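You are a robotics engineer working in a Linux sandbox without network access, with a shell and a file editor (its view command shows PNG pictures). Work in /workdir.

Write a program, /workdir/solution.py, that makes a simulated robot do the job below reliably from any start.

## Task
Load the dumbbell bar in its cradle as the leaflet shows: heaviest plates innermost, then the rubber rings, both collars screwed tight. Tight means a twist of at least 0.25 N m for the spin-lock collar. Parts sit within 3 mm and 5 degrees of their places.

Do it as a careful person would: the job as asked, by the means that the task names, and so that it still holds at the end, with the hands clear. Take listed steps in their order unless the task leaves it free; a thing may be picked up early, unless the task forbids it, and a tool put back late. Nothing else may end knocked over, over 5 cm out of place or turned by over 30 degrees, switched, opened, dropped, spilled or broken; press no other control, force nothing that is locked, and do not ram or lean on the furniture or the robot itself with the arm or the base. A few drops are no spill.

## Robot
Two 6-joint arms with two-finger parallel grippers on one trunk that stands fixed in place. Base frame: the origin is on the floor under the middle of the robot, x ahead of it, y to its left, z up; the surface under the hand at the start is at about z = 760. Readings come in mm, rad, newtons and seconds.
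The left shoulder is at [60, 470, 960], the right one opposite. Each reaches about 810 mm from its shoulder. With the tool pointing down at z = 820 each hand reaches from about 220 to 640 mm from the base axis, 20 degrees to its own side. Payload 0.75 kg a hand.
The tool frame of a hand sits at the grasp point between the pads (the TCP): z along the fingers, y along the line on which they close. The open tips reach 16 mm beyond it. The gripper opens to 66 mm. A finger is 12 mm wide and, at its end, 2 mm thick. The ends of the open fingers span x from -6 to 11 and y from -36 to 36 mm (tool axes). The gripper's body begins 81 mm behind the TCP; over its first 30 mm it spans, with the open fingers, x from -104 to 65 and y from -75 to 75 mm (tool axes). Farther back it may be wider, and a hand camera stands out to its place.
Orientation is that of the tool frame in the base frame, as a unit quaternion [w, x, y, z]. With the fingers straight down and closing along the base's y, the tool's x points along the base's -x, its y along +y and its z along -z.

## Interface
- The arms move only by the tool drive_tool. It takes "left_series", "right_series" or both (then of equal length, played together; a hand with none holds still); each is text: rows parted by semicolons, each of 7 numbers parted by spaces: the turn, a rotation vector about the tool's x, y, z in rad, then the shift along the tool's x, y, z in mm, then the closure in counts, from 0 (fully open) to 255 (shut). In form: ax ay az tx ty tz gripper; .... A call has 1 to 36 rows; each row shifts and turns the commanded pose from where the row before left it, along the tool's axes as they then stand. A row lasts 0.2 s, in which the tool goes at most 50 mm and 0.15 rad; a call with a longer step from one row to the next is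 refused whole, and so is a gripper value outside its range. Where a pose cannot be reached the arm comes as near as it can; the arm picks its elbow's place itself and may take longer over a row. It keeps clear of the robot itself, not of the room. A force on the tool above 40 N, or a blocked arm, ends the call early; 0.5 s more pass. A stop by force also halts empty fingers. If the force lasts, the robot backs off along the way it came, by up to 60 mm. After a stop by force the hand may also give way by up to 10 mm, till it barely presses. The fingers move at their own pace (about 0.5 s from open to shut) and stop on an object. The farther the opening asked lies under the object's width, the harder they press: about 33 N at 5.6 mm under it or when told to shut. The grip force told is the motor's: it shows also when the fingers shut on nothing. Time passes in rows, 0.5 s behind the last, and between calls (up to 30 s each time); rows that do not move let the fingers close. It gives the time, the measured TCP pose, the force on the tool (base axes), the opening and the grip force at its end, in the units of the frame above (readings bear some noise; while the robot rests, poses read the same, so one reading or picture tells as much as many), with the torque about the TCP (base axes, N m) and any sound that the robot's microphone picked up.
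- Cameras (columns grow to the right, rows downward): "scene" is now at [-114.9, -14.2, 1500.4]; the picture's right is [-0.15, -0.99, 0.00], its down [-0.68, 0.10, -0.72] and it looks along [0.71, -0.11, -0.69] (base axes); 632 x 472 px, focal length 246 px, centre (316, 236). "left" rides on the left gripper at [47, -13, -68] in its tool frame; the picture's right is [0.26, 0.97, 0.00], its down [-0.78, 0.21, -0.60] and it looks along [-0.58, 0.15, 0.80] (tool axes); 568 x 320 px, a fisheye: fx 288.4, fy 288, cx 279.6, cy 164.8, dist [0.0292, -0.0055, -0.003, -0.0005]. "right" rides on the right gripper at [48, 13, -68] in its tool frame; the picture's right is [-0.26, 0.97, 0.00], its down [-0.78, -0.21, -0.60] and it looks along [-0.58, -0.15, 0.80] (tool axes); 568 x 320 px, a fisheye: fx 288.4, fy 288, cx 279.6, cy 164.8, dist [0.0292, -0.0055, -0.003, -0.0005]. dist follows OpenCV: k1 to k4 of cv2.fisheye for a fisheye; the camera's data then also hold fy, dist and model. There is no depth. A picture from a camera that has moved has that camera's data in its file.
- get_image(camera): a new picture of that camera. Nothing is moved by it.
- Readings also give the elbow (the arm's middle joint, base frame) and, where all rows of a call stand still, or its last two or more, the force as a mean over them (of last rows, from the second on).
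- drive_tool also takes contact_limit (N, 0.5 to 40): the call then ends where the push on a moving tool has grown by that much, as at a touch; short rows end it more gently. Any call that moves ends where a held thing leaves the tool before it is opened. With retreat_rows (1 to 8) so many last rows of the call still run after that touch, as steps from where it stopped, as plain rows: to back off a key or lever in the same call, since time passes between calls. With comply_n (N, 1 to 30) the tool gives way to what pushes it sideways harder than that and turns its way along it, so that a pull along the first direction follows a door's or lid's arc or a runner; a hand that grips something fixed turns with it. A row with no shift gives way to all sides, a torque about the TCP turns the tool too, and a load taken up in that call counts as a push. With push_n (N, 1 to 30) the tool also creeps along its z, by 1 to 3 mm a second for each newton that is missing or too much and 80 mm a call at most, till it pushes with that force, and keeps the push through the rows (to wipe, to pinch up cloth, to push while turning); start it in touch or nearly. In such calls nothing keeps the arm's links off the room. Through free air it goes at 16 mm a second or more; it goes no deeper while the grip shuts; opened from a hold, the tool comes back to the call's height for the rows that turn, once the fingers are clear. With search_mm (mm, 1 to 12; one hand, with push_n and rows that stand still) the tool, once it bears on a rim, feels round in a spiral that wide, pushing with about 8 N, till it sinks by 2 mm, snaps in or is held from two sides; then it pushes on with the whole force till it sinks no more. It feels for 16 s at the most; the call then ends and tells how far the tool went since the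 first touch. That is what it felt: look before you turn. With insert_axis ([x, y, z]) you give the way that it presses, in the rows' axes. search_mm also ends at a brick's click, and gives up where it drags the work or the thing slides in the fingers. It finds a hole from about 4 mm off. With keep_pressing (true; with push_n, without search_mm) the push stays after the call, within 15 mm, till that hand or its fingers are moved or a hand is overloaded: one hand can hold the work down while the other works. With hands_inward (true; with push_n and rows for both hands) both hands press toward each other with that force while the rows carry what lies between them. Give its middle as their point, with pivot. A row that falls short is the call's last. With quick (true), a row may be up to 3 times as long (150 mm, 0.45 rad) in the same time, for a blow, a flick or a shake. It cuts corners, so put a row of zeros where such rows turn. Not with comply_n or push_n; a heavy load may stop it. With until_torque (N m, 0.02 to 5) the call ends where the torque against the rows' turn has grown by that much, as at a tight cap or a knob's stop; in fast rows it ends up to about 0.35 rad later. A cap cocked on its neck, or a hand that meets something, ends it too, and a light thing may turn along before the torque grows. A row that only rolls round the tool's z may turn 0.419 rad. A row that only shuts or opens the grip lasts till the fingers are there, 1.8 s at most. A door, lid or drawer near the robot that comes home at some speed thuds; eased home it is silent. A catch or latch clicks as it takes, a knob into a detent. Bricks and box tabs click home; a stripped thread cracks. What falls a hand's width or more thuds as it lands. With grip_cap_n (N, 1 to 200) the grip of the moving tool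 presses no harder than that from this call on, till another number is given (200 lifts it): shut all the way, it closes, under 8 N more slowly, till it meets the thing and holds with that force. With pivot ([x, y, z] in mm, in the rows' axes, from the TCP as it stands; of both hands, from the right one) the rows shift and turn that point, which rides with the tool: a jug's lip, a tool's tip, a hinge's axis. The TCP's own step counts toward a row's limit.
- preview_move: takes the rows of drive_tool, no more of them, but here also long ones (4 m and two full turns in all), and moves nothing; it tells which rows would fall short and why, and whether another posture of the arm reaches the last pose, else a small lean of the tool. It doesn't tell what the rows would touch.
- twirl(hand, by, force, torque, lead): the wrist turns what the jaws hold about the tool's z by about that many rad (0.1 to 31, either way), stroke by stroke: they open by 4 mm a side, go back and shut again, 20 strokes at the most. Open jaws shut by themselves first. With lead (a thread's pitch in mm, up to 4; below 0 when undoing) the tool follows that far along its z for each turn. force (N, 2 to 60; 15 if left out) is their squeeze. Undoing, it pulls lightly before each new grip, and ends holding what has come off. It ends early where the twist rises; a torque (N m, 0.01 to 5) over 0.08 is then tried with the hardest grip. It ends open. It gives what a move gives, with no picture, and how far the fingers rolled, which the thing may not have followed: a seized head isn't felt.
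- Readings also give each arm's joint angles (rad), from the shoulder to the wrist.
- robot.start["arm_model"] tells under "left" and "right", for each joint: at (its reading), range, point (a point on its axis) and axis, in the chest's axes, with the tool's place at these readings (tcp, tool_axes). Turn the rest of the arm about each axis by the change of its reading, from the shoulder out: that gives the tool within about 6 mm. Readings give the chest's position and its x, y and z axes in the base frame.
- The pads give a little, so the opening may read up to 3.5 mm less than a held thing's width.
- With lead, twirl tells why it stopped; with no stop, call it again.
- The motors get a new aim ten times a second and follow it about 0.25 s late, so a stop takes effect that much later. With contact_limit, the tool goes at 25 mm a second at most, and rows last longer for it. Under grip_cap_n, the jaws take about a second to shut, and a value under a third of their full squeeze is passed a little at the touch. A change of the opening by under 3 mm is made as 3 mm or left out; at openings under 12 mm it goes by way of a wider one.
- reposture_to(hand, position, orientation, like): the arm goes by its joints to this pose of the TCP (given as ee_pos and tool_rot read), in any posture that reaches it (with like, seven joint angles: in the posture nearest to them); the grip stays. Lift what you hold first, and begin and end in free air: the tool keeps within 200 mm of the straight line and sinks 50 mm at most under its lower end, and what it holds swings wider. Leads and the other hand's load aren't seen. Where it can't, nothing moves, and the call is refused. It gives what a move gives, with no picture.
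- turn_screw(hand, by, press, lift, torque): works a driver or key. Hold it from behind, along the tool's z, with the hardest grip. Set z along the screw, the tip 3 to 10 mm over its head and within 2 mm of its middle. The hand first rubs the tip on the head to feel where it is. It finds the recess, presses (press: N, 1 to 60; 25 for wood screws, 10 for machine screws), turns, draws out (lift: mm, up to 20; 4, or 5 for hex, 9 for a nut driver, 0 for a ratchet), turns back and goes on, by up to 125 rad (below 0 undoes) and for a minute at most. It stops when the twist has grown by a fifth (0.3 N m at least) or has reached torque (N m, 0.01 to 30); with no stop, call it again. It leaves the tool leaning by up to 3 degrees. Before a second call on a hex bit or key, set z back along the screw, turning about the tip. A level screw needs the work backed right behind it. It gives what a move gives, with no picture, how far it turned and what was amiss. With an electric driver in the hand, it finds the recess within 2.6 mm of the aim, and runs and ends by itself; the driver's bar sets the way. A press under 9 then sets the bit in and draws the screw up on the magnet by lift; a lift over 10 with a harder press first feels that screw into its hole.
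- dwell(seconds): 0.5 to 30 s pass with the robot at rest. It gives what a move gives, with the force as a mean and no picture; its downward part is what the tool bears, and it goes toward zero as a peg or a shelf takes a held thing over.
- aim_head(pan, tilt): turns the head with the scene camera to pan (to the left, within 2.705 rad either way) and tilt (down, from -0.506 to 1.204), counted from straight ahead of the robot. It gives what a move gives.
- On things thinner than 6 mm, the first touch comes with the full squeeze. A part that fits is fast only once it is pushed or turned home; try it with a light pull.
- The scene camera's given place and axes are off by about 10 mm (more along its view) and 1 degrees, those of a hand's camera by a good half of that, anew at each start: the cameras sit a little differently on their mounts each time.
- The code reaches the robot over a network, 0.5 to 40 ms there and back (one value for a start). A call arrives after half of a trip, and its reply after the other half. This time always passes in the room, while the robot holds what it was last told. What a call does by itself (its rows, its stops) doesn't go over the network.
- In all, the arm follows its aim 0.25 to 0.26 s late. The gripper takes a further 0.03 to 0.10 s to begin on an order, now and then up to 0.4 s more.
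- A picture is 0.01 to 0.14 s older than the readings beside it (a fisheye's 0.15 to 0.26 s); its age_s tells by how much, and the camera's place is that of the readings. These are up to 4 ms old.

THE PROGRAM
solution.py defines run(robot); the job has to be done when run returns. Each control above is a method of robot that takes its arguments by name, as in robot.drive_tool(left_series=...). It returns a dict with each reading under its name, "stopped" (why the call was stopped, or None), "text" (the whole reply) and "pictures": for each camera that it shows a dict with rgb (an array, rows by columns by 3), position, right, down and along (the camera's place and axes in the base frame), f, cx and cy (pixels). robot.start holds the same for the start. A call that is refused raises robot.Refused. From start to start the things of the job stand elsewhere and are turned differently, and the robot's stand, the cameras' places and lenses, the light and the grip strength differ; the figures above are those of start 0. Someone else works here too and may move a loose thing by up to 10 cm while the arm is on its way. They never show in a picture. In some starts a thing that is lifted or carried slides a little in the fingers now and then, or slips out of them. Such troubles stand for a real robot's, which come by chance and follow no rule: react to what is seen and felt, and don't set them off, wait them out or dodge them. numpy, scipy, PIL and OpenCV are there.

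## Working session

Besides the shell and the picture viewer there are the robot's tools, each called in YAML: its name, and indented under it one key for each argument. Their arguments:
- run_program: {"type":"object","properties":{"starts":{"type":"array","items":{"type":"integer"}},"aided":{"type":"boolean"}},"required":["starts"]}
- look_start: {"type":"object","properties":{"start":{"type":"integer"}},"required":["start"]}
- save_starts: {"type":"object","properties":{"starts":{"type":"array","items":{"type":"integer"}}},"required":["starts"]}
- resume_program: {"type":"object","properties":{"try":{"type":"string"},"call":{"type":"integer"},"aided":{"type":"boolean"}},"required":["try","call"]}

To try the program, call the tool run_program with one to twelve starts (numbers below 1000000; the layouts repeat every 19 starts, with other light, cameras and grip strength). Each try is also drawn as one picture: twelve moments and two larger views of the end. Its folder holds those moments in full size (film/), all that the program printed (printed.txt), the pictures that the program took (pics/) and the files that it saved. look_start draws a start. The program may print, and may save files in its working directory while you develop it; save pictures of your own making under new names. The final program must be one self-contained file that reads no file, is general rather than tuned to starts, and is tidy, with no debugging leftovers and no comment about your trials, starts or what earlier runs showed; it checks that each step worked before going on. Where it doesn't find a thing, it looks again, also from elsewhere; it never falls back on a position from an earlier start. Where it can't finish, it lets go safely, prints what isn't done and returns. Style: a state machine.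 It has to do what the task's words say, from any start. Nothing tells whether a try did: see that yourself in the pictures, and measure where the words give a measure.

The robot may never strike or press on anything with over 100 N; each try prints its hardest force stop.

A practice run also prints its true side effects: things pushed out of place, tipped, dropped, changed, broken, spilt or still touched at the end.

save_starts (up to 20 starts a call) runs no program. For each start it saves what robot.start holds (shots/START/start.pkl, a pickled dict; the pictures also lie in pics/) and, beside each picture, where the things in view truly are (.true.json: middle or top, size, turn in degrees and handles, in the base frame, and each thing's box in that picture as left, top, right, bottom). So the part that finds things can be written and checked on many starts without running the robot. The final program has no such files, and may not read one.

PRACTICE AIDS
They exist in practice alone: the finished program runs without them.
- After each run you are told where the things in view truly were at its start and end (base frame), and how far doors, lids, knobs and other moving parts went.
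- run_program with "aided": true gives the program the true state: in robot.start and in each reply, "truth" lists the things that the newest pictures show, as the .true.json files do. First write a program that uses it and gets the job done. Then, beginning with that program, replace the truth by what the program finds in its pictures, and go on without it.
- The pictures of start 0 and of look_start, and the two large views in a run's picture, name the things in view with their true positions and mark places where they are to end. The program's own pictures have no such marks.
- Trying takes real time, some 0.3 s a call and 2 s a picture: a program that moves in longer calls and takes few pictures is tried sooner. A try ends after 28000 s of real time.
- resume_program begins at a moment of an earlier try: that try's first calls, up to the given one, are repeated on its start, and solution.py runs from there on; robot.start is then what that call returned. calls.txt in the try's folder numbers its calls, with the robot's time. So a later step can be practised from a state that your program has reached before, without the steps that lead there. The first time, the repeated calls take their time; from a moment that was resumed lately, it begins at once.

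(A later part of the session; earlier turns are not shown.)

```bash
cd /workdir/dev; cat p3a_fit.py p3b_looks.py
```

```text
# ---------------------------------------------------------------- fitting outlines to pictures

HUES = {"red": (357, 10, 0.45), "blue": (222, 18, 0.4), "yellow": (46, 7, 0.7), "green": (128, 30, 0.35)}
SAMPLE = 0.5              # pixels between the samples along an outline's normal


def ramp(values, low, high):
    return np.clip((values - low) / (high - low), 0, 1)


class View:
    """A picture with its camera."""

    def __init__(self, picture):
        self.rgb = np.asarray(picture["rgb"], np.float32)
        self.origin = np.array(picture["position"], float)
        self.axes = Rotation.from_matrix([picture[key] for key in ("right", "down", "along")]).as_matrix()
        self.focal = np.array([picture["f"], picture.get("fy", picture["f"])])
        self.centre = np.array([picture["cx"], picture["cy"]]) - 0.5
        self.lens = np.array(picture["dist"], float) if picture.get("model") == "fisheye" else None
        self.blocked = np.zeros(self.rgb.shape[:2], np.uint8)
        hue, saturation, value = cv2.split(cv2.cvtColor(cv2.GaussianBlur(self.rgb, (0, 0), 0.7), cv2.COLOR_RGB2HSV))
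        value /= np.percentile(value, 85)
        wooden = (np.abs(hue - 35) < 15) & (saturation > 0.12) & (value > 0.6)
        wood = np.median(saturation[wooden]) if wooden.any() else 0.35
        paleness = np.where(np.abs(hue - 35) < 30, ramp(-saturation / wood, -0.7, -0.4), ramp(-saturation, -0.4, -0.3))
        self.likeness = {"black": ramp(-value, -0.5, -0.25) * ramp(-saturation * value, -0.14, -0.07),
                         "chrome": (paleness * ramp(value, 0.2, 0.35)).astype(np.float32)}
        for colour, (middle, width, least) in HUES.items():
            self.likeness[colour] = (ramp(-np.abs((hue - middle + 180) % 360 - 180), -1.6 * width, -width)
                                     * ramp(saturation, least - 0.15, least) * ramp(saturation * value, 0.03, 0.08))

    def project(self, points):
        local = (points - self.origin) @ self.axes.T
        if self.lens is None:
            return self.centre + self.focal * local[..., :2] / np.maximum(local[..., 2:], 1.0)
        radius = np.linalg.norm(local[..., :2], axis=-1, keepdims=True) + 1e-9
        angle = np.arctan2(radius, local[..., 2:])
        bent = angle * np.polyval([*self.lens[::-1], 1.0], np.minimum(angle, 1.4) ** 2)
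        return self.centre + self.focal * local[..., :2] * bent / radius

    def ray(self, pixel):
        flat = (pixel - self.centre) / self.focal
        if self.lens is None:
            return unit([*flat, 1.0]) @ self.axes
        angle = norm(flat) / np.polyval([*self.lens[::-1], 1.0], norm(flat) ** 2)
        return np.r_[flat / (norm(flat) + 1e-9) * np.sin(angle), np.cos(angle)] @ self.axes

    def patches(self, look, height, size):
        """Where things at that height stand, if they are the patches of that look that are about `size` across."""
        mask = ((self.likeness[look] > 0.25) & (self.blocked == 0)).astype(np.uint8)
        mask = cv2.morphologyEx(mask, cv2.MORPH_CLOSE, np.ones((5, 5), np.uint8))
        _, _, boxes, middles = cv2.connectedComponentsWithStats(mask)
        places = []
        for box, middle in zip(boxes[1:], middles[1:]):
            ray = self.ray(middle)
            distance = (height - self.origin[2]) / min(ray[2], -0.1)
            if 0.45 < max(box[2:4]) * distance / self.focal[0] / size < 1.7:
                places.append(self.origin + ray * distance)
        return places

    def block(self, shapes):
        """Leave out the part of the picture that these shapes cover."""
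        for shape in shapes:
            self.blocked |= shape.cover(self, self.project(shape.points(shape.outline(self))))

    def shows(self, pixels):
        within = ((pixels >= 2) & (pixels < np.array(self.rgb.shape[1::-1]) - 3)).all(axis=-1)
        return within & (self.sample(self.blocked, pixels.reshape(len(pixels), -1, 2)) == 0).reshape(within.shape)

    @staticmethod
    def sample(image, pixels):
        return cv2.remap(image, pixels.astype(np.float32), None, cv2.INTER_LINEAR, borderMode=cv2.BORDER_REPLICATE)


@dataclass
class Solid:
    """A convex solid, given by its corners. It hides what is listed after it, but for a window."""
    corners: np.ndarray
    look: str = None          # a colour, "metal" or "thread"; None if its outline is not to be fitted
    window: np.ndarray = None
    half = 0.0

    def outline(self, view):
        """Its outline as blends of neighbouring corners, evenly spaced in the picture."""
        rays = self.corners - view.origin
        rays /= np.linalg.norm(rays, axis=1, keepdims=True)
        flat = rays @ turn_onto(UP, unit(rays.mean(axis=0)))
        flat = (flat[:, :2] / np.maximum(flat[:, 2:], 0.05)).astype(np.float32)
        hull = cv2.convexHull(flat, returnPoints=False)[:, 0]
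        after = np.roll(hull, -1)
        ends = np.r_[0, np.cumsum(np.linalg.norm(rays[hull] - rays[after], axis=1))] * view.focal[0]
        marks = np.linspace(0, ends[-1], max(int(ends[-1] / 4), 32), endpoint=False)
        index = np.searchsorted(ends, marks, side="right") - 1
        return hull[index], after[index], ((marks - ends[index]) / np.diff(ends)[index])[:, None]

    def points(self, outline):
        first, second, share = outline
        return self.corners[first] * (1 - share) + self.corners[second] * share

    def cover(self, view, pixels):
        mask = np.zeros(view.rgb.shape[:2], np.uint8)
        cv2.fillPoly(mask, [np.clip(pixels, -2000, 2000).round().astype(np.int32)], 255)
        if self.window is not None:
            cv2.fillPoly(mask, [view.project(self.window).round().astype(np.int32)], 0)
        return cv2.dilate(mask, np.ones((5, 5), np.uint8))


@dataclass
class Curve:
    """A line on a surface: any "metal" edge, or the middle of a bright "rib" that reaches `half` to either side."""
    corners: np.ndarray
    look: str = "metal"
    half: np.ndarray = 0.0

    def outline(self, view):
        return slice(None)

    def points(self, outline):
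        return self.corners

    def cover(self, view, pixels):
        return np.uint8(0)


def evidence_along(view, look, pixels, normals, offsets, half):
    """For each outline pixel and each offset along its outward normal: how well the picture fits there, 0 to 1."""
    spots = pixels[:, None] + normals[:, None] * offsets[:, None]
    tangents = normals[:, None, ::-1] * [1, -1]

    def strips(places):
        sides = np.linspace(-8, 8, 11) if look == "thread" else (-1.5, 0, 1.5)
        return np.log(np.array([view.sample(view.rgb, places + tangents * side) for side in sides]) + 25)

    def gradient(places):
        return gaussian_filter1d(strips(places).mean(axis=0), 0.8 / SAMPLE, axis=1, order=1) / SAMPLE

    if look == "rib":
        rise, fall = (np.maximum(side * gradient(spots - side * (normals * half)[:, None]), 0) for side in (1, -1))
        slope = np.sqrt((rise * fall).sum(axis=2))
    else:
        slope = np.linalg.norm(gradient(spots), axis=2)
    crest = slope * np.exp(-30 * (1 - slope / (maximum_filter1d(slope, 5, axis=1) + 1e-6)))
    evidence = crest / (crest + 0.08) * ramp(slope, 0.01, 0.03) * view.shows(spots)
    if look in ("metal", "chrome", "rib"):
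        evidence *= slope / (maximum_filter1d(slope, 17, axis=1) + 1e-6)
    if look == "thread":
        inside = ramp(np.abs(np.diff(strips(spots).mean(axis=3), axis=0)).mean(axis=0), 0.02, 0.06)
    elif look in view.likeness:
        inside = view.sample(view.likeness[look], spots)
    else:
        return evidence
    drop = correlate1d(inside, np.r_[np.ones(6), np.zeros(7), -np.ones(6)] / 6, axis=1, mode="nearest")
    if look == "chrome":
        return evidence * (0.35 + 0.65 * ramp(drop, 0.05, 0.5))
    return evidence * (0.2 + 0.8 * ramp(drop, 0.05, 0.5)) * ramp(drop, -0.4, -0.1)


def trace(view, build, values, spread, reach):
    """For each visible outline pixel: how far it moves per unit of each spread, its evidence, and its look."""
    if DEBUG is not None: DEBUG.clear()
    nudged = [build(values + 0.01 * row) for row in np.diag(spread)]
    offsets = np.arange(-reach, reach + SAMPLE / 2, SAMPLE)
    hidden = np.zeros(view.rgb.shape[:2], np.uint8)
    slopes, evidence, looks = [np.zeros((0, len(values)))], [np.zeros((0, len(offsets)))], []
    for number, shape in enumerate(build(values)):
        outline = shape.outline(view)
        pixels = view.project(shape.points(outline))
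        seen = view.shows(pixels) & (view.sample(hidden, pixels[None])[0] == 0)
        if shape.look and seen.any():
            normals = np.gradient(pixels, axis=0)[:, ::-1] * [1, -1]
            normals /= np.linalg.norm(normals, axis=1, keepdims=True) + 1e-9
            moved = np.array([view.project(other[number].points(outline)) - pixels for other in nudged])
            slopes.append((moved * normals).sum(axis=2).T[seen] * 100)
            half = np.linalg.norm(view.project(shape.points(outline) + shape.half) - pixels, axis=1, keepdims=True)
            evidence.append(evidence_along(view, shape.look, pixels[seen], normals[seen], offsets, half[seen]))
            looks += [shape.look] * seen.sum()
            if DEBUG is not None: DEBUG.append(pixels[seen])
        hidden |= shape.cover(view, pixels)
    return np.vstack(slopes), np.vstack(evidence), np.array(looks)


@dataclass
class Fit:
    values: np.ndarray
    merit: float = -np.inf
    hits: np.ndarray = None   # per visible outline pixel: whether the picture bears it out
    looks: np.ndarray = None

    def support(self, *looks):
        """The share of the visible outline (of these looks) that the picture bears out."""
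        hits = self.hits[np.isin(self.looks, looks)] if looks else self.hits
        return hits.sum() / (len(hits) + 3)


def improve(view, build, spread, values, reach, blurs):
    """Scatter a swarm of guesses round the values, rank them and pull them onto the nearest edges, at each blur."""
    slopes, evidence, looks = trace(view, build, values, spread, reach)
    if len(looks) < 12:
        return Fit(values, -np.inf, np.zeros(len(looks), bool), looks)
    state, identity, dice = values / spread, np.eye(len(spread)), np.random.default_rng(0)
    rows, offsets = np.arange(len(looks)), np.arange(evidence.shape[1]) * SAMPLE - reach

    def look_up(table, steps):
        columns = np.rint((steps @ slopes.T + reach) / SAMPLE).astype(np.int32)
        return table[rows, np.clip(columns, 0, len(offsets) - 1)]

    def merit(mass, steps):
        votes = look_up(np.log1p(mass / 0.03) - 0.8, steps)
        return 0.25 * votes.sum(axis=1) - 0.5 * ((state + steps) ** 2).sum(axis=1)

    steps = np.zeros((1, len(spread)))
    for blur in blurs:
        mass, moment = (gaussian_filter1d(table, blur / SAMPLE, axis=1, mode="constant") * blur
                        for table in (evidence, evidence * offsets))
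        fineness = np.linalg.cholesky(identity + slopes.T @ slopes / len(looks) / (2.2 * blur) ** 2)
        scatter = dice.standard_normal((700, len(spread))) @ np.linalg.inv(fineness)
        guesses = steps[dice.integers(len(steps), size=len(scatter))] + scatter
        steps = np.vstack([steps, guesses[np.argsort(-merit(mass, guesses))[:40]]])
        for _ in range(4):
            near = look_up(mass, steps)
            weights = near / (near + 0.03) * 0.25 / blur ** 2
            stiffness = (weights[:, None, :] * slopes.T) @ slopes + identity
            pull = (weights * look_up(moment, steps) / (near + 1e-6)) @ slopes - state
            steps = np.linalg.solve(stiffness, pull[..., None])[..., 0]
        steps = steps[np.argsort(-merit(mass, steps))]
        steps = steps[np.sort(np.unique(np.rint(steps @ fineness * 2), axis=0, return_index=True)[1])[:10]]
    return Fit((state + steps[0]) * spread, merit(mass, steps)[0], look_up(mass, steps)[0] > 0.04, looks)


def fit_outlines(view, build, spread):
    """The values, each within about its spread of zero, at which the shapes build(values) best fit the picture.

    The first three values shift the shapes; starts are tried all over the part of the picture that they span.
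    """
    spread = np.asarray(spread, float)
    middles = [view.project(build(values)[0].corners.mean(axis=0)) for values in (0 * spread, *np.diag(spread)[:3] / 10)]
    per_pixel = np.linalg.pinv((np.array(middles[1:]) - middles[0]) * 10)
    grid = np.array([(column + row / 2, 0.87 * row) for column in range(-5, 6) for row in range(-4, 5)]) * 26
    shifts = sorted(grid @ per_pixel, key=norm)[:37]
    starts = [np.r_[shift, np.zeros(len(spread) - 3)] * spread for shift in shifts if norm(shift) < 2.3]
    fits = sorted((improve(view, build, spread, start, 28, (4.5, 3, 2, 1.3)) for start in starts),
                  key=lambda fit: -fit.merit)
    fits = [improve(view, build, spread, fit.values, 12, (2, 1.3, 0.9)) for fit in fits[:6]]
    return improve(view, build, spread, max(fits, key=lambda fit: fit.merit).values, 6, (1.0, 0.8))

# ---------------------------------------------------------------- how the things look

RIB_PITCH = 6.34          # of the rings that stand for the thread
ROUND = np.linspace(0, 2 * np.pi, 48, endpoint=False)


def square_axes(axis):
    """A level direction and an upward one, both square to the axis."""
    level = unit(np.cross(axis, UP))
    return level, np.cross(level, axis)


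def circle(centre, axis, radius, angles=ROUND):
    level, upward = square_axes(axis)
    return centre + (radius * np.cos(angles))[:, None] * level + (radius * np.sin(angles))[:, None] * upward


def drum(centre, axis, radius, thickness, bevel=1.2):
    half = thickness / 2
    profile = ((-half, radius - bevel), (bevel - half, radius), (half - bevel, radius), (half, radius - bevel))
    return np.vstack([circle(centre + axis * along, axis, size) for along, size in profile])


def displaced(centre, axis, values):
    """A centre and an axis after a shift (first three values) and a tilt (next two)."""
    level, upward = square_axes(axis)
    return centre + values[:3], unit(axis + values[3] * level + values[4] * upward)


def facing(view, centre, axis, radius):
    """The angle round an axis that faces the camera, and how far to either side a cylinder's mantle shows."""
    level, upward = square_axes(axis)
    toward = view.origin - centre
    return np.arctan2(toward @ upward, toward @ level), np.arccos(min(radius / norm(across(toward, axis)), 1))


FINGER_END = ((16, (-1.8, 7.8), (0, 2)), (-25, (-17, 15.6), (4.3, 21.4)))
FINGER_ROOT = ((-14, (-13, 14), (2.5, 17)), (-30, (-20, 19), (3, 36)), (-60, (-25, 22), (3, 48)))


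def finger_corners(sections, width):
    """The corners of both fingers in the tool frame, from their spans in x and y at some z."""
    return [np.array([(x, side * (width / 2 + y), z) for z, xs, ys in sections for x in xs for y in ys])
            for side in (1, -1)]


def part_shapes(view, kind, centre, axis, roll=0.0):
    """The shapes of a part; its axis points away from the bar's middle."""
    if kind is not COLLAR:
        face = centre + axis * np.sign((view.origin - centre) @ axis) * kind.thickness / 2
        nearest, sweep = facing(view, centre, axis, kind.radius)
        rim = circle(face, axis, kind.radius - 1.2, nearest + np.linspace(-sweep, sweep, 30))
        return [Curve(circle(face, axis, HOLE, ROUND[::2])), Curve(rim, "metal" if sweep > 0.5 else None),
                Solid(drum(centre, axis, kind.radius, kind.thickness), kind.look)]
    angles = np.linspace(0, 2 * np.pi, 84, endpoint=False)
    star = circle(centre, axis, 25.3 - 2.35 * np.cos(6 * (angles - roll)), angles)
    sides = np.cross(axis, np.roll(star, -1, axis=0) - np.roll(star, 1, axis=0))
    rays = view.origin - star
    shown = (sides * rays).sum(axis=1) / np.linalg.norm(sides, axis=1) / np.linalg.norm(rays, axis=1)
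    star = star + axis * (3.0 - 4.6 * np.tanh(8 * shown))[:, None]
    near, far = (circle(centre + axis * along, axis, 13.0) for along in (10, -10))
    return [Curve(near, kind.look), Curve(star, kind.look), Solid(star, window=near), Curve(far), Solid(star, window=far)]


def tip_shapes(view, tip, axis, free, girth):
    """The shapes of the bare length `free` at the bar's tip."""
    front, sweep = facing(view, tip, axis, BAR_RADIUS)
    end_on = unit(view.origin - tip) @ axis
    face = front + np.linspace(-1, 1, 36) * (1.5 + 1.55 * ramp(end_on, 0, 0.1))
    shapes = [Curve(circle(tip, axis, 10.5, face)),
              Curve(circle(tip, axis, 5.8, ROUND[::2]), "metal" if end_on > 0.4 else None),
              Curve(circle(tip - axis * 2, axis, BAR_RADIUS), "metal" if end_on > 0.8 else None)]
    for depth in RIB_PITCH * np.arange(1, 11):
        rib = circle(tip - axis * depth, axis, BAR_RADIUS, front + np.linspace(-0.7, 0.7, 11) * sweep)
        shapes.append(Curve(rib, "rib" if depth < free - 2 and end_on < 0.8 else None, axis * 1.45))
    for side in (1, -1):
        flank = circle(tip, axis, 12.0 + girth, np.array([front + side * sweep]))
        flank = flank - axis * np.linspace(free - 4, 4, 30)[::side, None]
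        shapes.append(Curve(flank, "thread" if free > 15 and end_on < 0.8 else None))
    return shapes + [Solid(drum(tip - axis * free / 2, axis, BAR_RADIUS, free))]


def bar_shapes(view, tip, axis, loaded, girth=0.0, roll=0.0):
    """The shapes of one end of the bar with its load (kind -> distance), as seen from beyond its tip."""
    def at(distance):
        return tip + axis * (distance - BAR_HALF)

    covered = max([FLANGE] + [distance + kind.thickness / 2 for kind, distance in loaded.items()])
    shapes = tip_shapes(view, tip, axis, max(BAR_HALF - covered, 3.0), girth)
    for kind, distance in reversed(loaded.items()):
        if kind is COLLAR:
            bore, star, cover, _, _ = part_shapes(view, kind, at(distance), axis, roll)
            shapes = [bore, star] + shapes + [Solid(cover.corners)]
        else:
            shapes += part_shapes(view, kind, at(distance) - UP * 0.8, axis)
    return shapes + [Solid(drum(at(FLANGE - 4), axis, 21.5, 8.0), "metal")]


def cradle_shapes(view, middle, axis):
    """The shapes of the cradle under a bar with that middle, nearest first."""
    frame = np.array([axis, *square_axes(axis)])

    def block(along, width, height):
        corners = np.array([(a, w, h) for a in along for w in (-width, width) for h in height])
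        return Solid(middle + corners @ frame, "black")

    toward = np.sign((view.origin - middle) @ axis)
    posts = [block((side * 55, side * 66), 24.5, (-73, 14)) for side in (toward, -toward)]
    return [Solid(drum(middle, axis, 14.0, 2 * FLANGE)), *posts, block((-66, 66), 80, (-90, -73))]
```

```bash
cd /workdir/dev; cat p3c_eyes.py zz_dev.py; cat tr.sh
```

```text
# ---------------------------------------------------------------- finding the things

class HandView(View):
    """A hand camera's picture, placed by where the camera really sits on the hand."""

    def __init__(self, picture, given, true, width):
        super().__init__(picture)
        self.tool = self.axes.T @ given[1]
        self.tcp = self.origin - self.tool @ given[0]
        self.origin, self.axes = self.tcp + self.tool @ true[0], true[1] @ self.tool.T
        self.fingers = [Solid(self.tcp + corners @ self.tool.T)
                        for sections in (FINGER_END, FINGER_ROOT) for corners in finger_corners(sections, width)]


def fit_part(view, part, spread, tilt):
    """The part as the picture shows it near its presumed pose, and the picture's support for that."""
    def build(values):
        return part_shapes(view, part.kind, *displaced(part.centre, part.normal, values), values[5])

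    fit = fit_outlines(view, build, [*np.broadcast_to(spread, 3), *np.broadcast_to(tilt, 2), 0.06])
    return Part(part.kind, *displaced(part.centre, part.normal, fit.values)), fit.support(part.kind.look)


def search_part(view, end, part, reach):
    """The part of that kind that stands upright in this end's holder within `reach` of where it was, or None."""
    kind = part.kind
    places = [place for place in view.patches(kind.look, HOLDER_FLOOR + kind.radius, 2 * kind.radius)
              if norm((place - part.centre)[:2]) < reach and end.distance(place) > 0 and not end.bears(place)]
    places.sort(key=lambda place: norm(place - part.centre))
    if kind is COLLAR:
        places = [part.centre] + [place + part.normal * 8 for place in places]
    fits = [fit_part(view, Part(kind, place, part.normal), (11, 11, 6), (0.08, 0.03)) for place in places[:5]]
    found, support = max(fits, key=lambda fit: fit[1], default=(None, 0.0))
    return found if support > kind.support - 0.1 * (kind is COLLAR) else None


class Eyes:
    """Keeps what is known of the things up to date from pictures; raises Trouble where it cannot see them."""

    def __init__(self, cell):
        self.cell, self.mounts = cell, {}

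    def calibrate(self, arm):
        """Find where a hand's camera really sits, from the outlines of the fingers."""
        errors = []
        for opening in (30, 48, 66):
            arm.jaws(opening)
            view, (tcp, tool) = View(self.cell.picture(arm.name)), arm.pose()
            view.origin, view.axes = origin, axes = tool.T @ (view.origin - tcp), view.axes @ tool

            def build(values):
                return [Solid((corners - origin) @ rotation(values[3:]).T + origin + values[:3], "black")
                        for corners in finger_corners(FINGER_END, arm.width)]

            fit = fit_outlines(view, build, [5, 4, 7, 0.008, 0.008, 0.008])
            if fit.support() > 0.45:
                errors.append(fit.values)
        if not errors:
            raise Trouble(f"the {arm.name} camera does not show the fingers")
        shift, turn = np.median(errors, axis=0).reshape(2, 3)
        self.mounts[arm.name] = (origin, axes), (origin - shift @ rotation(turn), axes @ rotation(turn))

    def look(self, arm):
        view = HandView(self.cell.picture(arm.name), *self.mounts[arm.name], arm.width)
        view.block(view.fingers)
        return view

    def survey(self, ends):
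        """Place the bar and the plates roughly, by the head's camera."""
        view = View(self.cell.picture("scene"))
        best, middle, axis = 0.35, None, None
        for place in view.patches("black", TABLE + 25, 180):
            place[2] = BAR_HEIGHT
            fit = fit_outlines(view, lambda values: cradle_shapes(view, *displaced(place, LEFT, values)),
                               [15, 15, 4, 0.1, 0.01])
            if fit.support() > best:
                best, (middle, axis) = fit.support(), displaced(place, LEFT, fit.values)
        if middle is None:
            raise Trouble("the head's camera does not show the cradle")
        for end in ends:
            end.outward = end.axis = unit(across(axis, UP)) * end.side
            end.rough = middle + end.outward * BAR_HALF
            end.tip = end.rough + end.offset
            plates = [search_part(view, end, Part(kind, end.point(BAR_HALF + 100), end.outward), 400)
                      for kind in PLATES if kind not in end.loaded]
            end.note_row([plate for plate in plates if plate])

    def find(self, end, part):
        """Look for a part in its holder from afar; gives None if it does not show."""
        return search_part(self.look(end.arm), end, part, 190)

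    def refine(self, end, part, spread, tilt):
        """Look at a part in its holder from near by."""
        found, support = fit_part(self.look(end.arm), part, spread, tilt)
        if support < part.kind.support:
            raise Trouble(f"the {end.arm.name} {part.kind.name} is no longer where it was")
        return found

    @staticmethod
    def fit_held(view, held):
        """Fit a held part, given and found in the tool frame; it may have slid down in the fingers."""
        kind, fingers, down = held.kind, view.blocked, unit(view.tool.T @ -UP * [1, 0, 1])
        view.blocked = fingers if kind is COLLAR else np.zeros_like(fingers)
        tilt = 0.05 if kind is COLLAR else 0.012
        best, found = 0.42, None
        for slid in (0, 8, 16, 24, 32):
            def pose(values):
                return displaced(view.tcp + view.tool @ (held.centre + down * slid + values[:3]),
                                 view.tool @ held.normal, np.r_[ORIGIN, values[3:]])

            fit = fit_outlines(view, lambda values: part_shapes(view, kind, *pose(values), values[5]),
                               [3.0, 0.6, 3.0, tilt, tilt, 0.06])
            if fit.support() > best:
                best, found = fit.support() + 0.06, Part(kind, *pose(fit.values))
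            if best > 0.85:
                break
        view.blocked = fingers
        if found is None:
            raise Trouble(f"the {kind.name} is not to be seen in the hand")
        view.block(part_shapes(view, kind, found.centre, found.normal)[2:])
        return Part(kind, view.tool.T @ (found.centre - view.tcp), view.tool.T @ found.normal)

    @staticmethod
    def fit_bar(view, end, spread, slack, cradle=False):
        """Fit one end of the bar; its load may have moved along it by about `slack`."""
        def pose(values):
            loaded = {kind: distance + moved for (kind, distance), moved in zip(end.loaded.items(), values[7:])}
            return *displaced(end.tip, end.axis, values), loaded

        def build(values):
            tip, axis, loaded = pose(values)
            shapes = bar_shapes(view, tip, axis, loaded, values[5], end.roll + values[6])
            return shapes + (cradle_shapes(view, tip - axis * BAR_HALF, axis) if cradle else [])

        shift, tilt = np.broadcast_to(spread, 3), min(0.008 * np.max(spread), 0.05)
        fit = fit_outlines(view, build, [*shift, tilt, tilt, 0.3, 0.1, *[slack] * len(end.loaded)])
        if fit.support() < 0.5:
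            raise Trouble(f"the {end.arm.name} end of the bar is not where it was")
        end.tip, end.axis, end.loaded = pose(fit.values)
        if end.rough is not None:
            end.offset, end.rough = end.tip - end.rough, None
        return fit

# ================================================================ dev only
import pickle, io, time, traceback
np.set_printoptions(precision=1, suppress=True, linewidth=220)
_OUT = open('out.txt', 'w')
def log(*a):
    _OUT.write(' '.join(str(x) for x in a) + '\n'); _OUT.flush()
class Tap:
    def __init__(s, robot, n=0):
        s.r = robot; s.start = robot.start; s.Refused = robot.Refused; s.n = n; s.log = []; s.tag = ''
        s.truth = robot.start.get('truth'); s.last = robot.start
    def __getattr__(s, name):
        f = getattr(s.r, name)
        def g(**k):
            s.n += 1
            rep = f(**k)
            if 'truth' in rep: s.truth = rep['truth']
            if 'left_ee_pos' in rep: s.last = rep
            e = {a: b for a, b in rep.items() if a != 'pictures'}
            if name == 'get_image':
                e['pic'] = {a: b for a, b in rep['pictures'][k['camera']].items() if a != 'rgb'}; e['read'] = {a: b for a, b in s.last.items() if a not in ('pictures', 'truth', 'text')}
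            s.log.append(dict(n=s.n, name=name, args=k, tag=s.tag, rep=e))
            if rep.get('stopped'): log('!! stopped', s.n, rep['stopped'])
            for l in rep.get('text', '').split('\n'):
                if 'sound' in l.lower() or 'heard' in l.lower(): log('!! sound', s.n, l)
            return rep
        return g
def brief(job):
    T = job.cell.robot.truth
    if not T or job.end is None or job.end.tip is None: return ''
    k = job.kind; name = {RING: 'rubber ring', COLLAR: 'spin-lock collar'}.get(k, 'change plate'); p = job.arm.pose()[0]
    c = [t for t in T if t['name'] == name and abs(t['size'][0] - 2 * k.radius) < 2]
    out = ''
    if c:
        t = min(c, key=lambda t: norm(t['centre'] - p)); out += f"| part {[int(v) for v in t['centre']]} y{t['yaw']:.0f} t{t['tilt']}"
    for nm in ('dumbbell bar', 'loading cradle', 'plate holder'):
        c = [t for t in T if t['name'] == nm]
        if c:
            t = min(c, key=lambda t: norm(t['centre'] - p)); out += f" {nm.split()[1]} {[int(v) for v in t['centre']]} y{t['yaw']:.0f} t{t['tilt']}"
    return out
DEBUG = None
FITS = []
_fo = fit_outlines
def fit_outlines(view, build, spread):
    f = _fo(view, build, spread); FITS.append(f); return f
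def sup(f): return f'{f.support():.2f}/{len(f.hits)} ' + ' '.join(f'{l[:3]}{f.support(l):.2f}' for l in sorted(set(f.looks)))
def tpart(kind, p):
    T = JOB.cell.robot.truth or []; name = {RING: 'rubber ring', COLLAR: 'spin-lock collar'}.get(kind, 'change plate')
    c = [np.array(t['centre']) for t in T if t['name'] == name and abs(t['size'][0] - 2 * kind.radius) < 2]
    return min(c, key=lambda c: norm(c - p)) if c else np.full(3, np.nan)
def tbar(end):
    b = [t for t in JOB.cell.robot.truth or [] if t['name'] == 'dumbbell bar']
    if not b: return np.full(3, np.nan), np.full(3, np.nan)
    a = np.radians(b[0]['yaw']); u = np.array([np.cos(a), np.sin(a), 0]); u *= np.sign(u[1]) * end.side
    return np.array(b[0]['centre']), u
VIS = []
def _light(x):
    import copy
    if isinstance(x, End): return ('End', {k: copy.deepcopy({kk.look: (_light(vv)) for kk, vv in v.items()} if isinstance(v, dict) else v) for k, v in vars(x).items() if k != 'arm'})
    if isinstance(x, Part): return ('Part', x.kind.look, x.centre.copy(), x.normal.copy())
    if isinstance(x, Fit): return ('Fit', x.values, x.support(), {l: x.support(l) for l in set(x.looks)})
    return None if isinstance(x, (Eyes, View)) else x
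def wrap(cls, name, after, static=False):
    f = getattr(cls, name)
    def g(*a, **k):
        FITS.clear(); r = None; t = time.process_time()
        rec = None
        if cls is Eyes and name in ('find', 'refine', 'fit_held', 'fit_bar'):
            rec = dict(name=name, args=[_light(x) for x in a], kw=k, tag=JOB.cell.robot.tag); VIS.append(rec)
        try: r = f(*a, **k); return r
        finally:
            if rec: rec.update(n=JOB.cell.robot.n, out=_light(r), after=[_light(x) for x in a], cpu=time.process_time() - t)
            try: after(r, *a)
            except Exception: log(traceback.format_exc())
    setattr(cls, name, staticmethod(g) if static else g)
def _part(nm): return lambda r, s, end, part, *a: log(f'   {nm} #{JOB.cell.robot.n}', 'NONE' if r is None else f'moved {r.centre - part.centre} err {r.centre - tpart(r.kind, r.centre)} n {r.normal * 57}', '|', ' ; '.join(sup(f) for f in FITS))
wrap(Eyes, 'find', _part('find')); wrap(Eyes, 'refine', _part('refine'))
wrap(Eyes, 'fit_held', lambda r, view, held: log(f'   held #{JOB.cell.robot.n} w={JOB.arm.width}', 'NONE' if r is None else f'{r.centre} n {(r.normal - held.normal) * 57} err {view.tcp + view.tool @ r.centre - tpart(r.kind, view.tcp)}', '|', ' ; '.join(sup(f) for f in FITS)), True)
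def _bar(r, view, end, *a):
    B, u = tbar(end); f = FITS[-1]
    log(f'   bar #{JOB.cell.robot.n} {"NONE " if r is None else ""}moved {f.values[:3]} err {end.tip - B - u * BAR_HALF} ax {end.axis * 57} slack', np.array([d - k.home for k, d in end.loaded.items()]), 'true', np.array([(tpart(k, end.point(d)) - B) @ u - k.home for k, d in end.loaded.items()]), '|', sup(f))
wrap(Eyes, 'fit_bar', _bar, True)
wrap(Eyes, 'survey', lambda r, s, ends: log('   survey', [(e.tip, e.outward * 57, {k.look: p.centre for k, p in e.waiting.items()}) for e in ends if e.tip is not None]))
wrap(Eyes, 'calibrate', lambda r, s, arm: log('   calib', [(f.values[:3], sup(f)) for f in FITS]))
wrap(Arm, 'press', lambda r, s, place, tool, spot, force: log(f'      press #{JOB.cell.robot.n} f={norm(force):.1f} d={JOB.end.distance(s.pose(spot)[0]):.1f} miss={s.pose(spot)[0] - place}', brief(JOB)))
wrap(Arm, 'roll', lambda r, s, q, angle, force: (r is None or r > 0.17 or angle > 2.09) and log(f'      roll #{JOB.cell.robot.n} {angle * 57.3:.0f} w={s.width} twist={r if r is None else round(r, 2)} lag={(s.aim - s.q)[5] * 1000:.0f} F={s.reading("ft_force")}', brief(JOB)))
class _P(pickle.Pickler):
    def persistent_id(s, o):
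        if isinstance(o, type) and globals().get(o.__name__) is o: return ('cls', o.__name__)
        if isinstance(o, Tap): return ('tap',)
        if isinstance(o, Kind): return ('kind', ORDER.index(o))
def _dump(o):
    b = io.BytesIO(); _P(b).dump(o); return b.getvalue()
def _load(b, tap):
    class U(pickle.Unpickler):
        def persistent_load(s, i): return globals()[i[1]] if i[0] == 'cls' else tap if i[0] == 'tap' else ORDER[i[1]]
    return U(io.BytesIO(b)).load()
RESUME = None
def run(robot):
    global JOB
    tap = Tap(robot); snaps = {}; t0 = time.time()
    if RESUME:
        tap.n = RESUME[1]
        job = _load(pickle.load(open(f'/workdir/runs/{RESUME[0]}/snaps.pkl', 'rb'))[RESUME[1]], tap)
        if 'left_ee_pos' in robot.start: job.cell.reply = robot.start
        tap.last = job.cell.reply
        if len(RESUME) > 2: job.state = RESUME[2]
    else: job = Job(tap)
    JOB = job
    try:
        while job.state:
            job.cell.reply = {k: v for k, v in job.cell.reply.items() if k != 'pictures'}
            snaps.setdefault(tap.n, _dump(job))
            log(f'== call {tap.n} t={job.cell.reply["time_s"]:.0f} real={time.time() - t0:.0f} {job.state}', job.end and job.end.arm.name, job.kind and job.kind.name)
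            tap.tag = f'{job.state} {job.kind.name}'; job.state = job.advance()
            if job.state in ('recover', 'give_up'): log('!! TROUBLE', job.trouble, brief(job))
    except Exception:
        log(traceback.format_exc()); print('EXC', traceback.format_exc().splitlines()[-1])
    finally:
        log(f'== end call {tap.n} real={time.time() - t0:.0f}')
        pickle.dump(VIS, open('vis.pkl', 'wb')); pickle.dump(tap.log, open('log.pkl', 'wb')); pickle.dump(job.eyes.mounts, open('mounts.pkl', 'wb')); pickle.dump(snaps, open('snaps.pkl', 'wb'))
#!/bin/bash
# tr.sh run [context]  -> lines before each trouble
for d in "$@"; do echo "#### $d"; grep -v "      press" runs/$d/out.txt | grep -B${B:-3} '^!!' | cut -c1-${W:-220}; done
```

```bash
cd /workdir; ls runs | tail -30; grep -v "      press" runs/025_start6/out.txt | cut -c1-230 | sed -n 1,75p
```

```text
013_start0
014_start0
014_start11
014_start13
014_start2
015_start0
016_start2
017_start0
017_start11
017_start13
017_start2
018_start11
019_start0
020_start0
021_start0
022_start0
023_start0
024_start0
025_start0
025_start1
025_start11
025_start13
025_start14
025_start2
025_start3
025_start4
025_start5
025_start6
025_start7
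025_start8
== call 0 t=0 real=0 wake left 1 kg plate
   calib [(array([ 1. , -8. , -4.3]), '0.66/229 bla0.66'), (array([ 1.2, -8. , -4.2]), '0.67/226 bla0.67'), (array([ 1. , -7.9, -3.8]), '0.62/218 bla0.62')]
   calib [(array([10.3,  6.1, -9.6]), '0.47/264 bla0.47'), (array([10.5,  7.5, -8.5]), '0.43/250 bla0.43'), (array([10.8,  8.9, -9.1]), '0.44/235 bla0.44')]
== call 16 t=17 real=24 survey left 1 kg plate
   survey [(array([476.1, 212.1, 851.2]), array([-0., 57.,  0.]), {'red': array([306.3, 296.2, 835. ]), 'blue': array([308. , 154.1, 826.3]), 'yellow': array([306.7, 391.2, 815.8]), 'green': array([307.8, 201.6, 802.7]), 'black': 
== call 18 t=19 real=27 sight_bar left 1 kg plate
   bar #20 moved [-1.4 15.7 -8.4] err [-0.3  9.7 -7.2] ax [ 4.  56.6  5.7] slack [] true [] | 0.76/399 bla0.59 met0.83 rib0.88 thr0.73
== call 20 t=23 real=36 find left 1 kg plate
   find #22 moved [9.  5.9 0.7] err [10.3  9.   2.7] n [ 5.  56.5  5.5] | 0.78/144 met0.65 red0.84
== call 22 t=28 real=42 grasp left 1 kg plate
   refine #24 moved [  4.9 -20.6   2.5] err [ 15.2 -11.5   5.2] n [ 3.8 56.7  3.9] | 0.95/139 met0.94 red0.93
   refine #27 moved [-5.5  2.1  2.3] err [ 9.7 -9.4  7.5] n [ 6.7 56.4  4.3] | 0.90/159 met0.89 red0.88
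== call 30 t=38 real=55 lift left 1 kg plate
   held #32 w=9.9 [17.5 -0.5 40. ] n [ 0.3 -0.   0.3] err [10.  -9.   8.4] | 0.94/171 met0.93 red0.92
== call 32 t=40 real=62 carry left 1 kg plate
== call 35 t=45 real=72 aim left 1 kg plate
   held #36 w=9.9 [17.7 -0.5 40.1] n [ 0. -0.  0.] err [ 3.9 -6.2  3. ] | 0.94/171 met0.93 red0.92
   bar #36 moved [ -3.3 -14.    4.8] err [-3.6 -4.2 -2.3] ax [ 4.7 56.5  6.2] slack [] true [] | 0.91/122 met0.94 rib0.87 thr0.76
   held #38 w=9.9 [17.7 -0.5 40.1] n [ 0. -0.  0.] err [ 5.6 -6.8  5.5] | 0.94/171 met0.93 red0.92
   bar #38 moved [ 6.5 -1.7  4.9] err [ 2.9 -5.9  2.5] ax [ 5.3 56.4  6.1] slack [] true [] | 0.85/234 met0.91 rib0.84 thr0.73
   held #40 w=9.9 [17.7 -0.5 40.1] n [ 0. -0.  0.] err [ 5.5 -6.4  5.5] | 0.93/171 met0.93 red0.91
   bar #40 moved [ 1.4 -0.2  1.7] err [ 4.3 -6.1  4.2] ax [ 5.  56.5  5.7] slack [] true [] | 0.84/233 met0.84 rib0.85 thr0.75
== call 40 t=49 real=83 thread left 1 kg plate
== call 64 t=70 real=122 push left 1 kg plate
   bar #67 moved [-21.4   2.2 -19.1] err [-17.1  -4.  -14.9] ax [ 5.9 56.5  5.1] slack [2.5] true [2.] | 0.94/233 met0.86 red0.98
   bar #72 moved [-0.7 -0.8  1.5] err [-17.8  -4.7 -13.4] ax [ 6.4 56.4  4.9] slack [1.9] true [2.] | 0.90/212 met0.80 red0.97
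== call 73 t=85 real=139 step_done left 1 kg plate
== call 74 t=89 real=143 sight_bar right 1 kg plate
   bar #76 moved [ 0.6  8.3 16. ] err [ 1.8  2.3 17.2] ax [  0.  -56.9  -3.5] slack [] true [] | 0.76/415 bla0.82 met0.72 rib0.65 thr0.73
== call 76 t=93 real=152 find right 1 kg plate
   find #78 moved [-10.6   8.1  10.7] err [-15.1  -2.3  11.6] n [  1.4 -57.   -1.5] | 0.85/156 met0.88 red0.81
== call 78 t=99 real=158 grasp right 1 kg plate
   refine #80 moved [ -4.8  -7.  -10.6] err [-20.   -9.3   1. ] n [  1.  -57.   -0.2] | 0.86/122 met0.89 red0.80
   refine #83 moved [4.1 2.5 3.2] err [-15.9  -6.8   4.2] n [  1.2 -57.   -1.7] | 0.98/167 met0.93 red0.98
== call 89 t=110 real=173 lift right 1 kg plate
   held #91 w=9.9 [19.7 -1.3 39.5] n [-0.8  0.  -0.2] err [-15.9  -7.4   4.7] | 0.71/164 met0.76 red0.68 ; 0.73/164 met0.76 red0.71 ; 0.32/128 met0.80 red0.17 ; 0.33/115 met0.79 red0.18 ; 0.35/108 met0.74 red0.22
== call 91 t=112 real=181 carry right 1 kg plate
== call 94 t=118 real=194 aim right 1 kg plate
   held #95 w=9.9 [20.6 -1.5 39.4] n [-0.3  0.  -0.1] err [-13.4  -4.8   6.8] | 0.78/164 met0.86 red0.74 ; 0.77/163 met0.86 red0.73 ; 0.62/153 met0.58 red0.61 ; 0.34/116 met0.79 red0.20 ; 0.35/106 met0.84 red0.20
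   bar #95 NONE moved [-3.5 12.1  4. ] err [ 1.8  2.3 17.2] ax [  0.  -56.9  -3.5] slack [] true [] | 0.41/85 met0.14 rib0.09 thr0.91
!! TROUBLE the right end of the bar is not where it was | part [489, -116, 869] y-149 t88 bar [475, 70, 850] y-90 t0 cradle [475, 70, 812] y-90 t0 holder [302, -127, 797] y-87 t0
== call 95 t=118 real=198 recover right 1 kg plate
== call 95 t=118 real=198 carry right 1 kg plate
== call 96 t=121 real=202 aim right 1 kg plate
   held #97 w=9.9 [20.7 -1.6 39.4] n [ 0.1 -0.  -0. ] err [-13.7  -5.4   6.3] | 0.77/163 met0.81 red0.74 ; 0.78/163 met0.81 red0.75 ; 0.58/147 met0.71 red0.53 ; 0.34/114 met0.74 red0.22 ; 0.37/91 met0.67 red0.28
   bar #97 NONE moved [-9.1 10.4  8.3] err [ 1.8  2.3 17.2] ax [  0.  -56.9  -3.5] slack [] true [] | 0.40/91 met0.19 rib0.16 thr0.84
!! TROUBLE the right end of the bar is not where it was | part [490, -115, 867] y-144 t87 bar [475, 70, 850] y-90 t0 cradle [475, 70, 812] y-90 t0 holder [302, -127, 797] y-87 t0
== call 97 t=121 real=205 recover right 1 kg plate
== call 97 t=121 real=205 carry right 1 kg plate
== call 98 t=124 real=209 aim right 1 kg plate
   held #99 w=9.9 [20.8 -1.5 39.4] n [ 0. -0.  0.] err [-14.1  -5.2   6.7] | 0.77/163 met0.84 red0.73 ; 0.75/163 met0.81 red0.72 ; 0.59/144 met0.67 red0.55 ; 0.39/116 met0.82 red0.26 ; 0.40/104 met0.84 red0.26
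   bar #99 NONE moved [-2.1 14.8  4.5] err [ 1.8  2.3 17.2] ax [  0.  -56.9  -3.5] slack [] true [] | 0.43/91 met0.27 rib0.08 thr0.91
!! TROUBLE the right end of the bar is not where it was | part [491, -115, 869] y-145 t87 bar [475, 70, 850] y-90 t0 cradle [475, 70, 812] y-90 t0 holder [302, -127, 797] y-87 t0
== call 99 t=124 real=213 recover right 1 kg plate
== call 99 t=124 real=213 put_back right 1 kg plate
== call 119 t=147 real=267 find right 1 kg plate
   find #121 moved [0.9 5.8 8.7] err [-13.   -2.   12.9] n [  1.8 -56.9  -2. ] | 0.84/158 met0.89 red0.79
== call 121 t=149 real=271 grasp right 1 kg plate
   refine #123 moved [ -6.7  -7.5 -10.9] err [-19.7  -9.5   2. ] n [  1.3 -57.   -0.3] | 0.87/120 met0.89 red0.82
   refine #126 moved [0.5 1.7 3.4] err [-19.2  -7.8   5.4] n [  0.6 -57.   -0.7] | 0.89/167 met0.91 red0.86
== call 130 t=160 real=288 lift right 1 kg plate
   held #132 w=9.9 [20.1 -1.5 41.7] n [-0.9  0.  -0.3] err [-16.6  -7.5   4.6] | 0.71/160 met0.70 red0.69 ; 0.71/160 met0.73 red0.69 ; 0.72/154 met0.83 red0.67 ; 0.33/114 met0.75 red0.20 ; 0.32/103 met0.72 red0.19
== call 132 t=161 real=294 carry right 1 kg plate
== call 135 t=167 real=304 aim right 1 kg plate
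   held #136 w=9.9 [21.5 -1.6 41.5] n [-0.1  0.  -0. ] err [-14.2  -4.7   6.3] | 0.80/158 met0.89 red0.75
   bar #136 NONE moved [-1.1  8.3  2.7] err [ 1.8  2.3 17.2] ax [  0.  -56.9  -3.5] slack [] true [] | 0.40/94 met0.23 rib0.07 thr0.91
!! TROUBLE the right end of the bar is not where it was | part [489, -115, 869] y-157 t87 bar [475, 70, 850] y-90 t0 cradle [475, 70, 812] y-90 t0 holder [302, -127, 797] y-87 t0
== call 136 t=167 real=307 recover right 1 kg plate
== call 136 t=167 real=307 carry right 1 kg plate
== call 137 t=170 real=311 aim right 1 kg plate
   held #138 w=9.9 [21.5 -1.6 41.5] n [-0.  0. -0.] err [-14.4  -5.1   6.3] | 0.76/158 met0.86 red0.72 ; 0.76/158 met0.86 red0.72 ; 0.61/147 met0.69 red0.58 ; 0.35/115 met0.79 red0.20 ; 0.31/83 met0.50 red0.26
   bar #138 NONE moved [-8.5 10.4  7.6] err [ 1.8  2.3 17.2] ax [  0.  -56.9  -3.5] slack [] true [] | 0.43/90 met0.28 rib0.12 thr0.85
!! TROUBLE the right end of the bar is not where it was | part [489, -115, 867] y-160 t87 bar [475, 70, 850] y-90 t0 cradle [475, 70, 812] y-90 t0 holder [302, -127, 797] y-87 t0
== call 138 t=170 real=315 recover right 1 kg plate
== call 138 t=170 real=315 carry right 1 kg plate
```

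```bash
cd /workdir; grep -h "bar #" runs/025_start*/out.txt | wc -l; for s in 0 1 2 3 4 5 6 7 11 13 14 17; do [ -d runs/025_start$s ] && (echo "## $s"; grep -A2 " aim " runs/025_start$s/out.txt | grep "bar #" | cut -c1-110); done
```

```text
272
## 0
   bar #37 moved [-1.4 -1.4  3.7] err [-0.2 -2.  -1.7] ax [ 2.7 56.9  2.9] slack [] true [] | 0.96/117 met0.93
   bar #84 moved [ 0.1 -0.3 10.6] err [2.6 1.7 1.6] ax [ -0.2 -57.    1.6] slack [] true [] | 0.83/176 met0.86
   bar #147 moved [-1.7 -2.  -1.6] err [ 0.2 -1.3 -1.4] ax [ 2.7 56.9  2.9] slack [4.1] true [3.] | 0.84/126 m
   bar #208 moved [-4.4  5.7  6.3] err [-4.3  7.1  5. ] ax [ -2.4 -56.9   3.1] slack [4.3] true [0.] | 0.72/19
## 1
   bar #37 moved [-6.9 -7.3  6. ] err [-1.6 -7.   4. ] ax [-0.9 57.  -0.5] slack [] true [] | 0.95/120 met0.91
   bar #86 moved [-0.   1.5  3.5] err [1.2 0.1 0.7] ax [ -0.8 -57.    1.1] slack [] true [] | 0.83/139 met0.93
   bar #141 moved [-4.7 -4.6  2.3] err [ 0.6 -6.5  3.4] ax [ 0.7 57.  -0.5] slack [3.4] true [1.] | 0.79/152 m
   bar #201 moved [-3.2 -1.   2.8] err [-2.5 -1.   2.7] ax [  0.4 -57.    0.3] slack [2.9] true [0.] | 0.80/13
## 2
   bar #35 moved [-3.3 -3.4  2.4] err [-2.8 -1.7  1. ] ax [ 0.5 57.   1.8] slack [] true [] | 0.93/96 met0.89 
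   bar #81 moved [ 2.9 -2.6  6.1] err [ 5.1 -3.2 -0.7] ax [ -3.7 -56.9   0.9] slack [] true [] | 0.81/216 met0
   bar #153 moved [-5.  -3.1  1.7] err [-4.7 -0.8  2.7] ax [ 2.3 56.9  0.7] slack [3.9] true [1.] | 0.82/122 m
   bar #220 moved [ 4.   3.5 -0.3] err [ 6.1 -3.4 -1.1] ax [ -4.1 -56.8   0.9] slack [-1.3] true [1.] | 0.77/1
## 3
   bar #38 moved [ 0.7 -4.7  1.7] err [-0.1  0.2 -0.9] ax [ 0.9 56.9  2.6] slack [] true [] | 0.86/123 met0.93
   bar #88 moved [ 2.5 -5.  12.4] err [ 7.3  3.1 -1.2] ax [  0.7 -57.    0.6] slack [] true [] | 0.78/227 met0
   bar #157 moved [ 1.5 -2.3  0.4] err [ 0.5  0.1 -0.6] ax [ 2.4 56.9  2. ] slack [4.8] true [2.] | 0.74/137 m
   bar #212 moved [ 4.1 -3.4  3.7] err [ 7.6  3.9 -1.4] ax [  2.  -57.    0.1] slack [2.6] true [0.] | 0.76/19
## 4
   bar #35 moved [ 8.4  7.4 -6. ] err [ 4.9 10.6 -6. ] ax [-1.8 57.   1.4] slack [] true [] | 0.86/205 met0.90
   bar #87 moved [-7.5 -3.3 -1.9] err [-4.3  4.2  2.7] ax [  1.7 -57.   -1.1] slack [] true [] | 0.89/119 met0
   bar #134 moved [ 9.2  6.1 -6.3] err [ 5.5 10.5 -5.2] ax [-1.3 57.   2. ] slack [3.6] true [3.] | 0.75/233 m
   bar #204 moved [-7.  -5.9 -5.1] err [-5.   4.4  2.4] ax [  2.6 -56.9  -1.2] slack [3.6] true [2.] | 0.81/14
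## 5
   bar #35 moved [-1.   6.7 -2.6] err [ 0.2  4.6 -0.9] ax [-2.2 57.  -0.2] slack [] true [] | 0.91/146 met0.88
   bar #87 moved [ 13.1 -14.5  12.7] err [  6.8 -11.7  -0.9] ax [ -2.  -56.9   1.6] slack [] true [] | 0.75/24
   bar #140 moved [ 0.   5.4 -5.1] err [ 0.7  4.6 -0.8] ax [-1.4 57.  -0.5] slack [1.5] true [0.] | 0.85/191 m
   bar #198 moved [12.3 -4.3 -4.4] err [  8.2 -11.3  -2.3] ax [ -2.  -57.    0.8] slack [0.2] true [1.] | 0.74
## 6
   bar #36 moved [ -3.3 -14.    4.8] err [-3.6 -4.2 -2.3] ax [ 4.7 56.5  6.2] slack [] true [] | 0.91/122 met0
   bar #95 NONE moved [-3.5 12.1  4. ] err [ 1.8  2.3 17.2] ax [  0.  -56.9  -3.5] slack [] true [] | 0.41/85 
   bar #97 NONE moved [-9.1 10.4  8.3] err [ 1.8  2.3 17.2] ax [  0.  -56.9  -3.5] slack [] true [] | 0.40/91 
   bar #99 NONE moved [-2.1 14.8  4.5] err [ 1.8  2.3 17.2] ax [  0.  -56.9  -3.5] slack [] true [] | 0.43/91 
   bar #136 NONE moved [-1.1  8.3  2.7] err [ 1.8  2.3 17.2] ax [  0.  -56.9  -3.5] slack [] true [] | 0.40/94
   bar #138 NONE moved [-8.5 10.4  7.6] err [ 1.8  2.3 17.2] ax [  0.  -56.9  -3.5] slack [] true [] | 0.43/90
   bar #140 NONE moved [-5.  10.8  6.9] err [ 1.8  2.3 17.2] ax [  0.  -56.9  -3.5] slack [] true [] | 0.43/81
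   bar #189 NONE moved [-7.5  5.9  7.7] err [ 1.8  2.3 17.2] ax [  0.  -56.9  -3.5] slack [] true [] | 0.46/84
## 7
   bar #35 moved [ 2.3  5.5 -0.6] err [-2.9  3.2 -1. ] ax [ 3.  56.9  2.6] slack [] true [] | 0.94/159 met0.92
   bar #96 moved [  0.7 -11.5  -4.3] err [ 0.7 -8.1 -3.9] ax [ -0.7 -57.    0. ] slack [] true [] | 0.84/167 m
   bar #156 moved [ 1.1  3.2 -3.5] err [-2.2  3.2 -1. ] ax [ 3.3 56.8  2.6] slack [3.4] true [2.] | 0.84/169 m
   bar #213 moved [ 2.3 -7.8 -6.8] err [-0.9 -7.4 -3. ] ax [ -1.  -57.    0.1] slack [1.] true [2.] | 0.75/192
## 11
   bar #36 moved [-1.6 -2.2  6.2] err [ 1.3 -3.4  2. ] ax [-1.6 57.   0.4] slack [] true [] | 0.90/183 met0.92
   bar #90 moved [-8.4  2.1 14.4] err [-3.2  8.6  6.5] ax [ -0.3 -57.   -0.7] slack [] true [] | 0.69/142 met0
   bar #148 moved [-2.5 -7.4  3.4] err [-0.4 -4.9  2.8] ax [-1.8 57.   1.1] slack [1.7] true [0.] | 0.63/231 m
## 13
   bar #38 moved [  3.3  11.6 -11.6] err [ 0.2 12.1 -6.3] ax [-2.3 57.   0. ] slack [] true [] | 0.90/98 met0.
   bar #99 moved [-4.7 -1.6  3. ] err [-2.6  2.5  1.9] ax [  0.6 -57.   -0.6] slack [] true [] | 0.83/131 met0
   bar #165 moved [  4.4  12.1 -12.6] err [ 0.6 12.3 -5.9] ax [-1.4 57.  -0.8] slack [1.3] true [0.] | 0.81/11
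   bar #224 moved [-3.8  2.4 -2.3] err [-2.3  2.5  0.8] ax [ -0.4 -57.   -0.2] slack [-0.2] true [1.] | 0.76/1
## 14
   bar #35 moved [-3.5  3.2 -1.3] err [-0.2 -1.1  1.1] ax [-3.8 56.8 -3.1] slack [] true [] | 0.93/124 met0.81
   bar #86 moved [ 1.5 -2.9  0.9] err [-0.3 -4.8 -2.9] ax [  2.8 -56.8   3.3] slack [] true [] | 0.90/103 met0
   bar #143 moved [-2.3  2.1 -4.5] err [ 0.4 -1.1  0.9] ax [-2.3 56.8 -4.3] slack [1.5] true [1.] | 0.77/125 m
   bar #218 moved [ 1.  -5.5 -1.1] err [-2.8 -5.6 -1.1] ax [  3.9 -56.8   1.6] slack [4.5] true [1.] | 0.82/10
```

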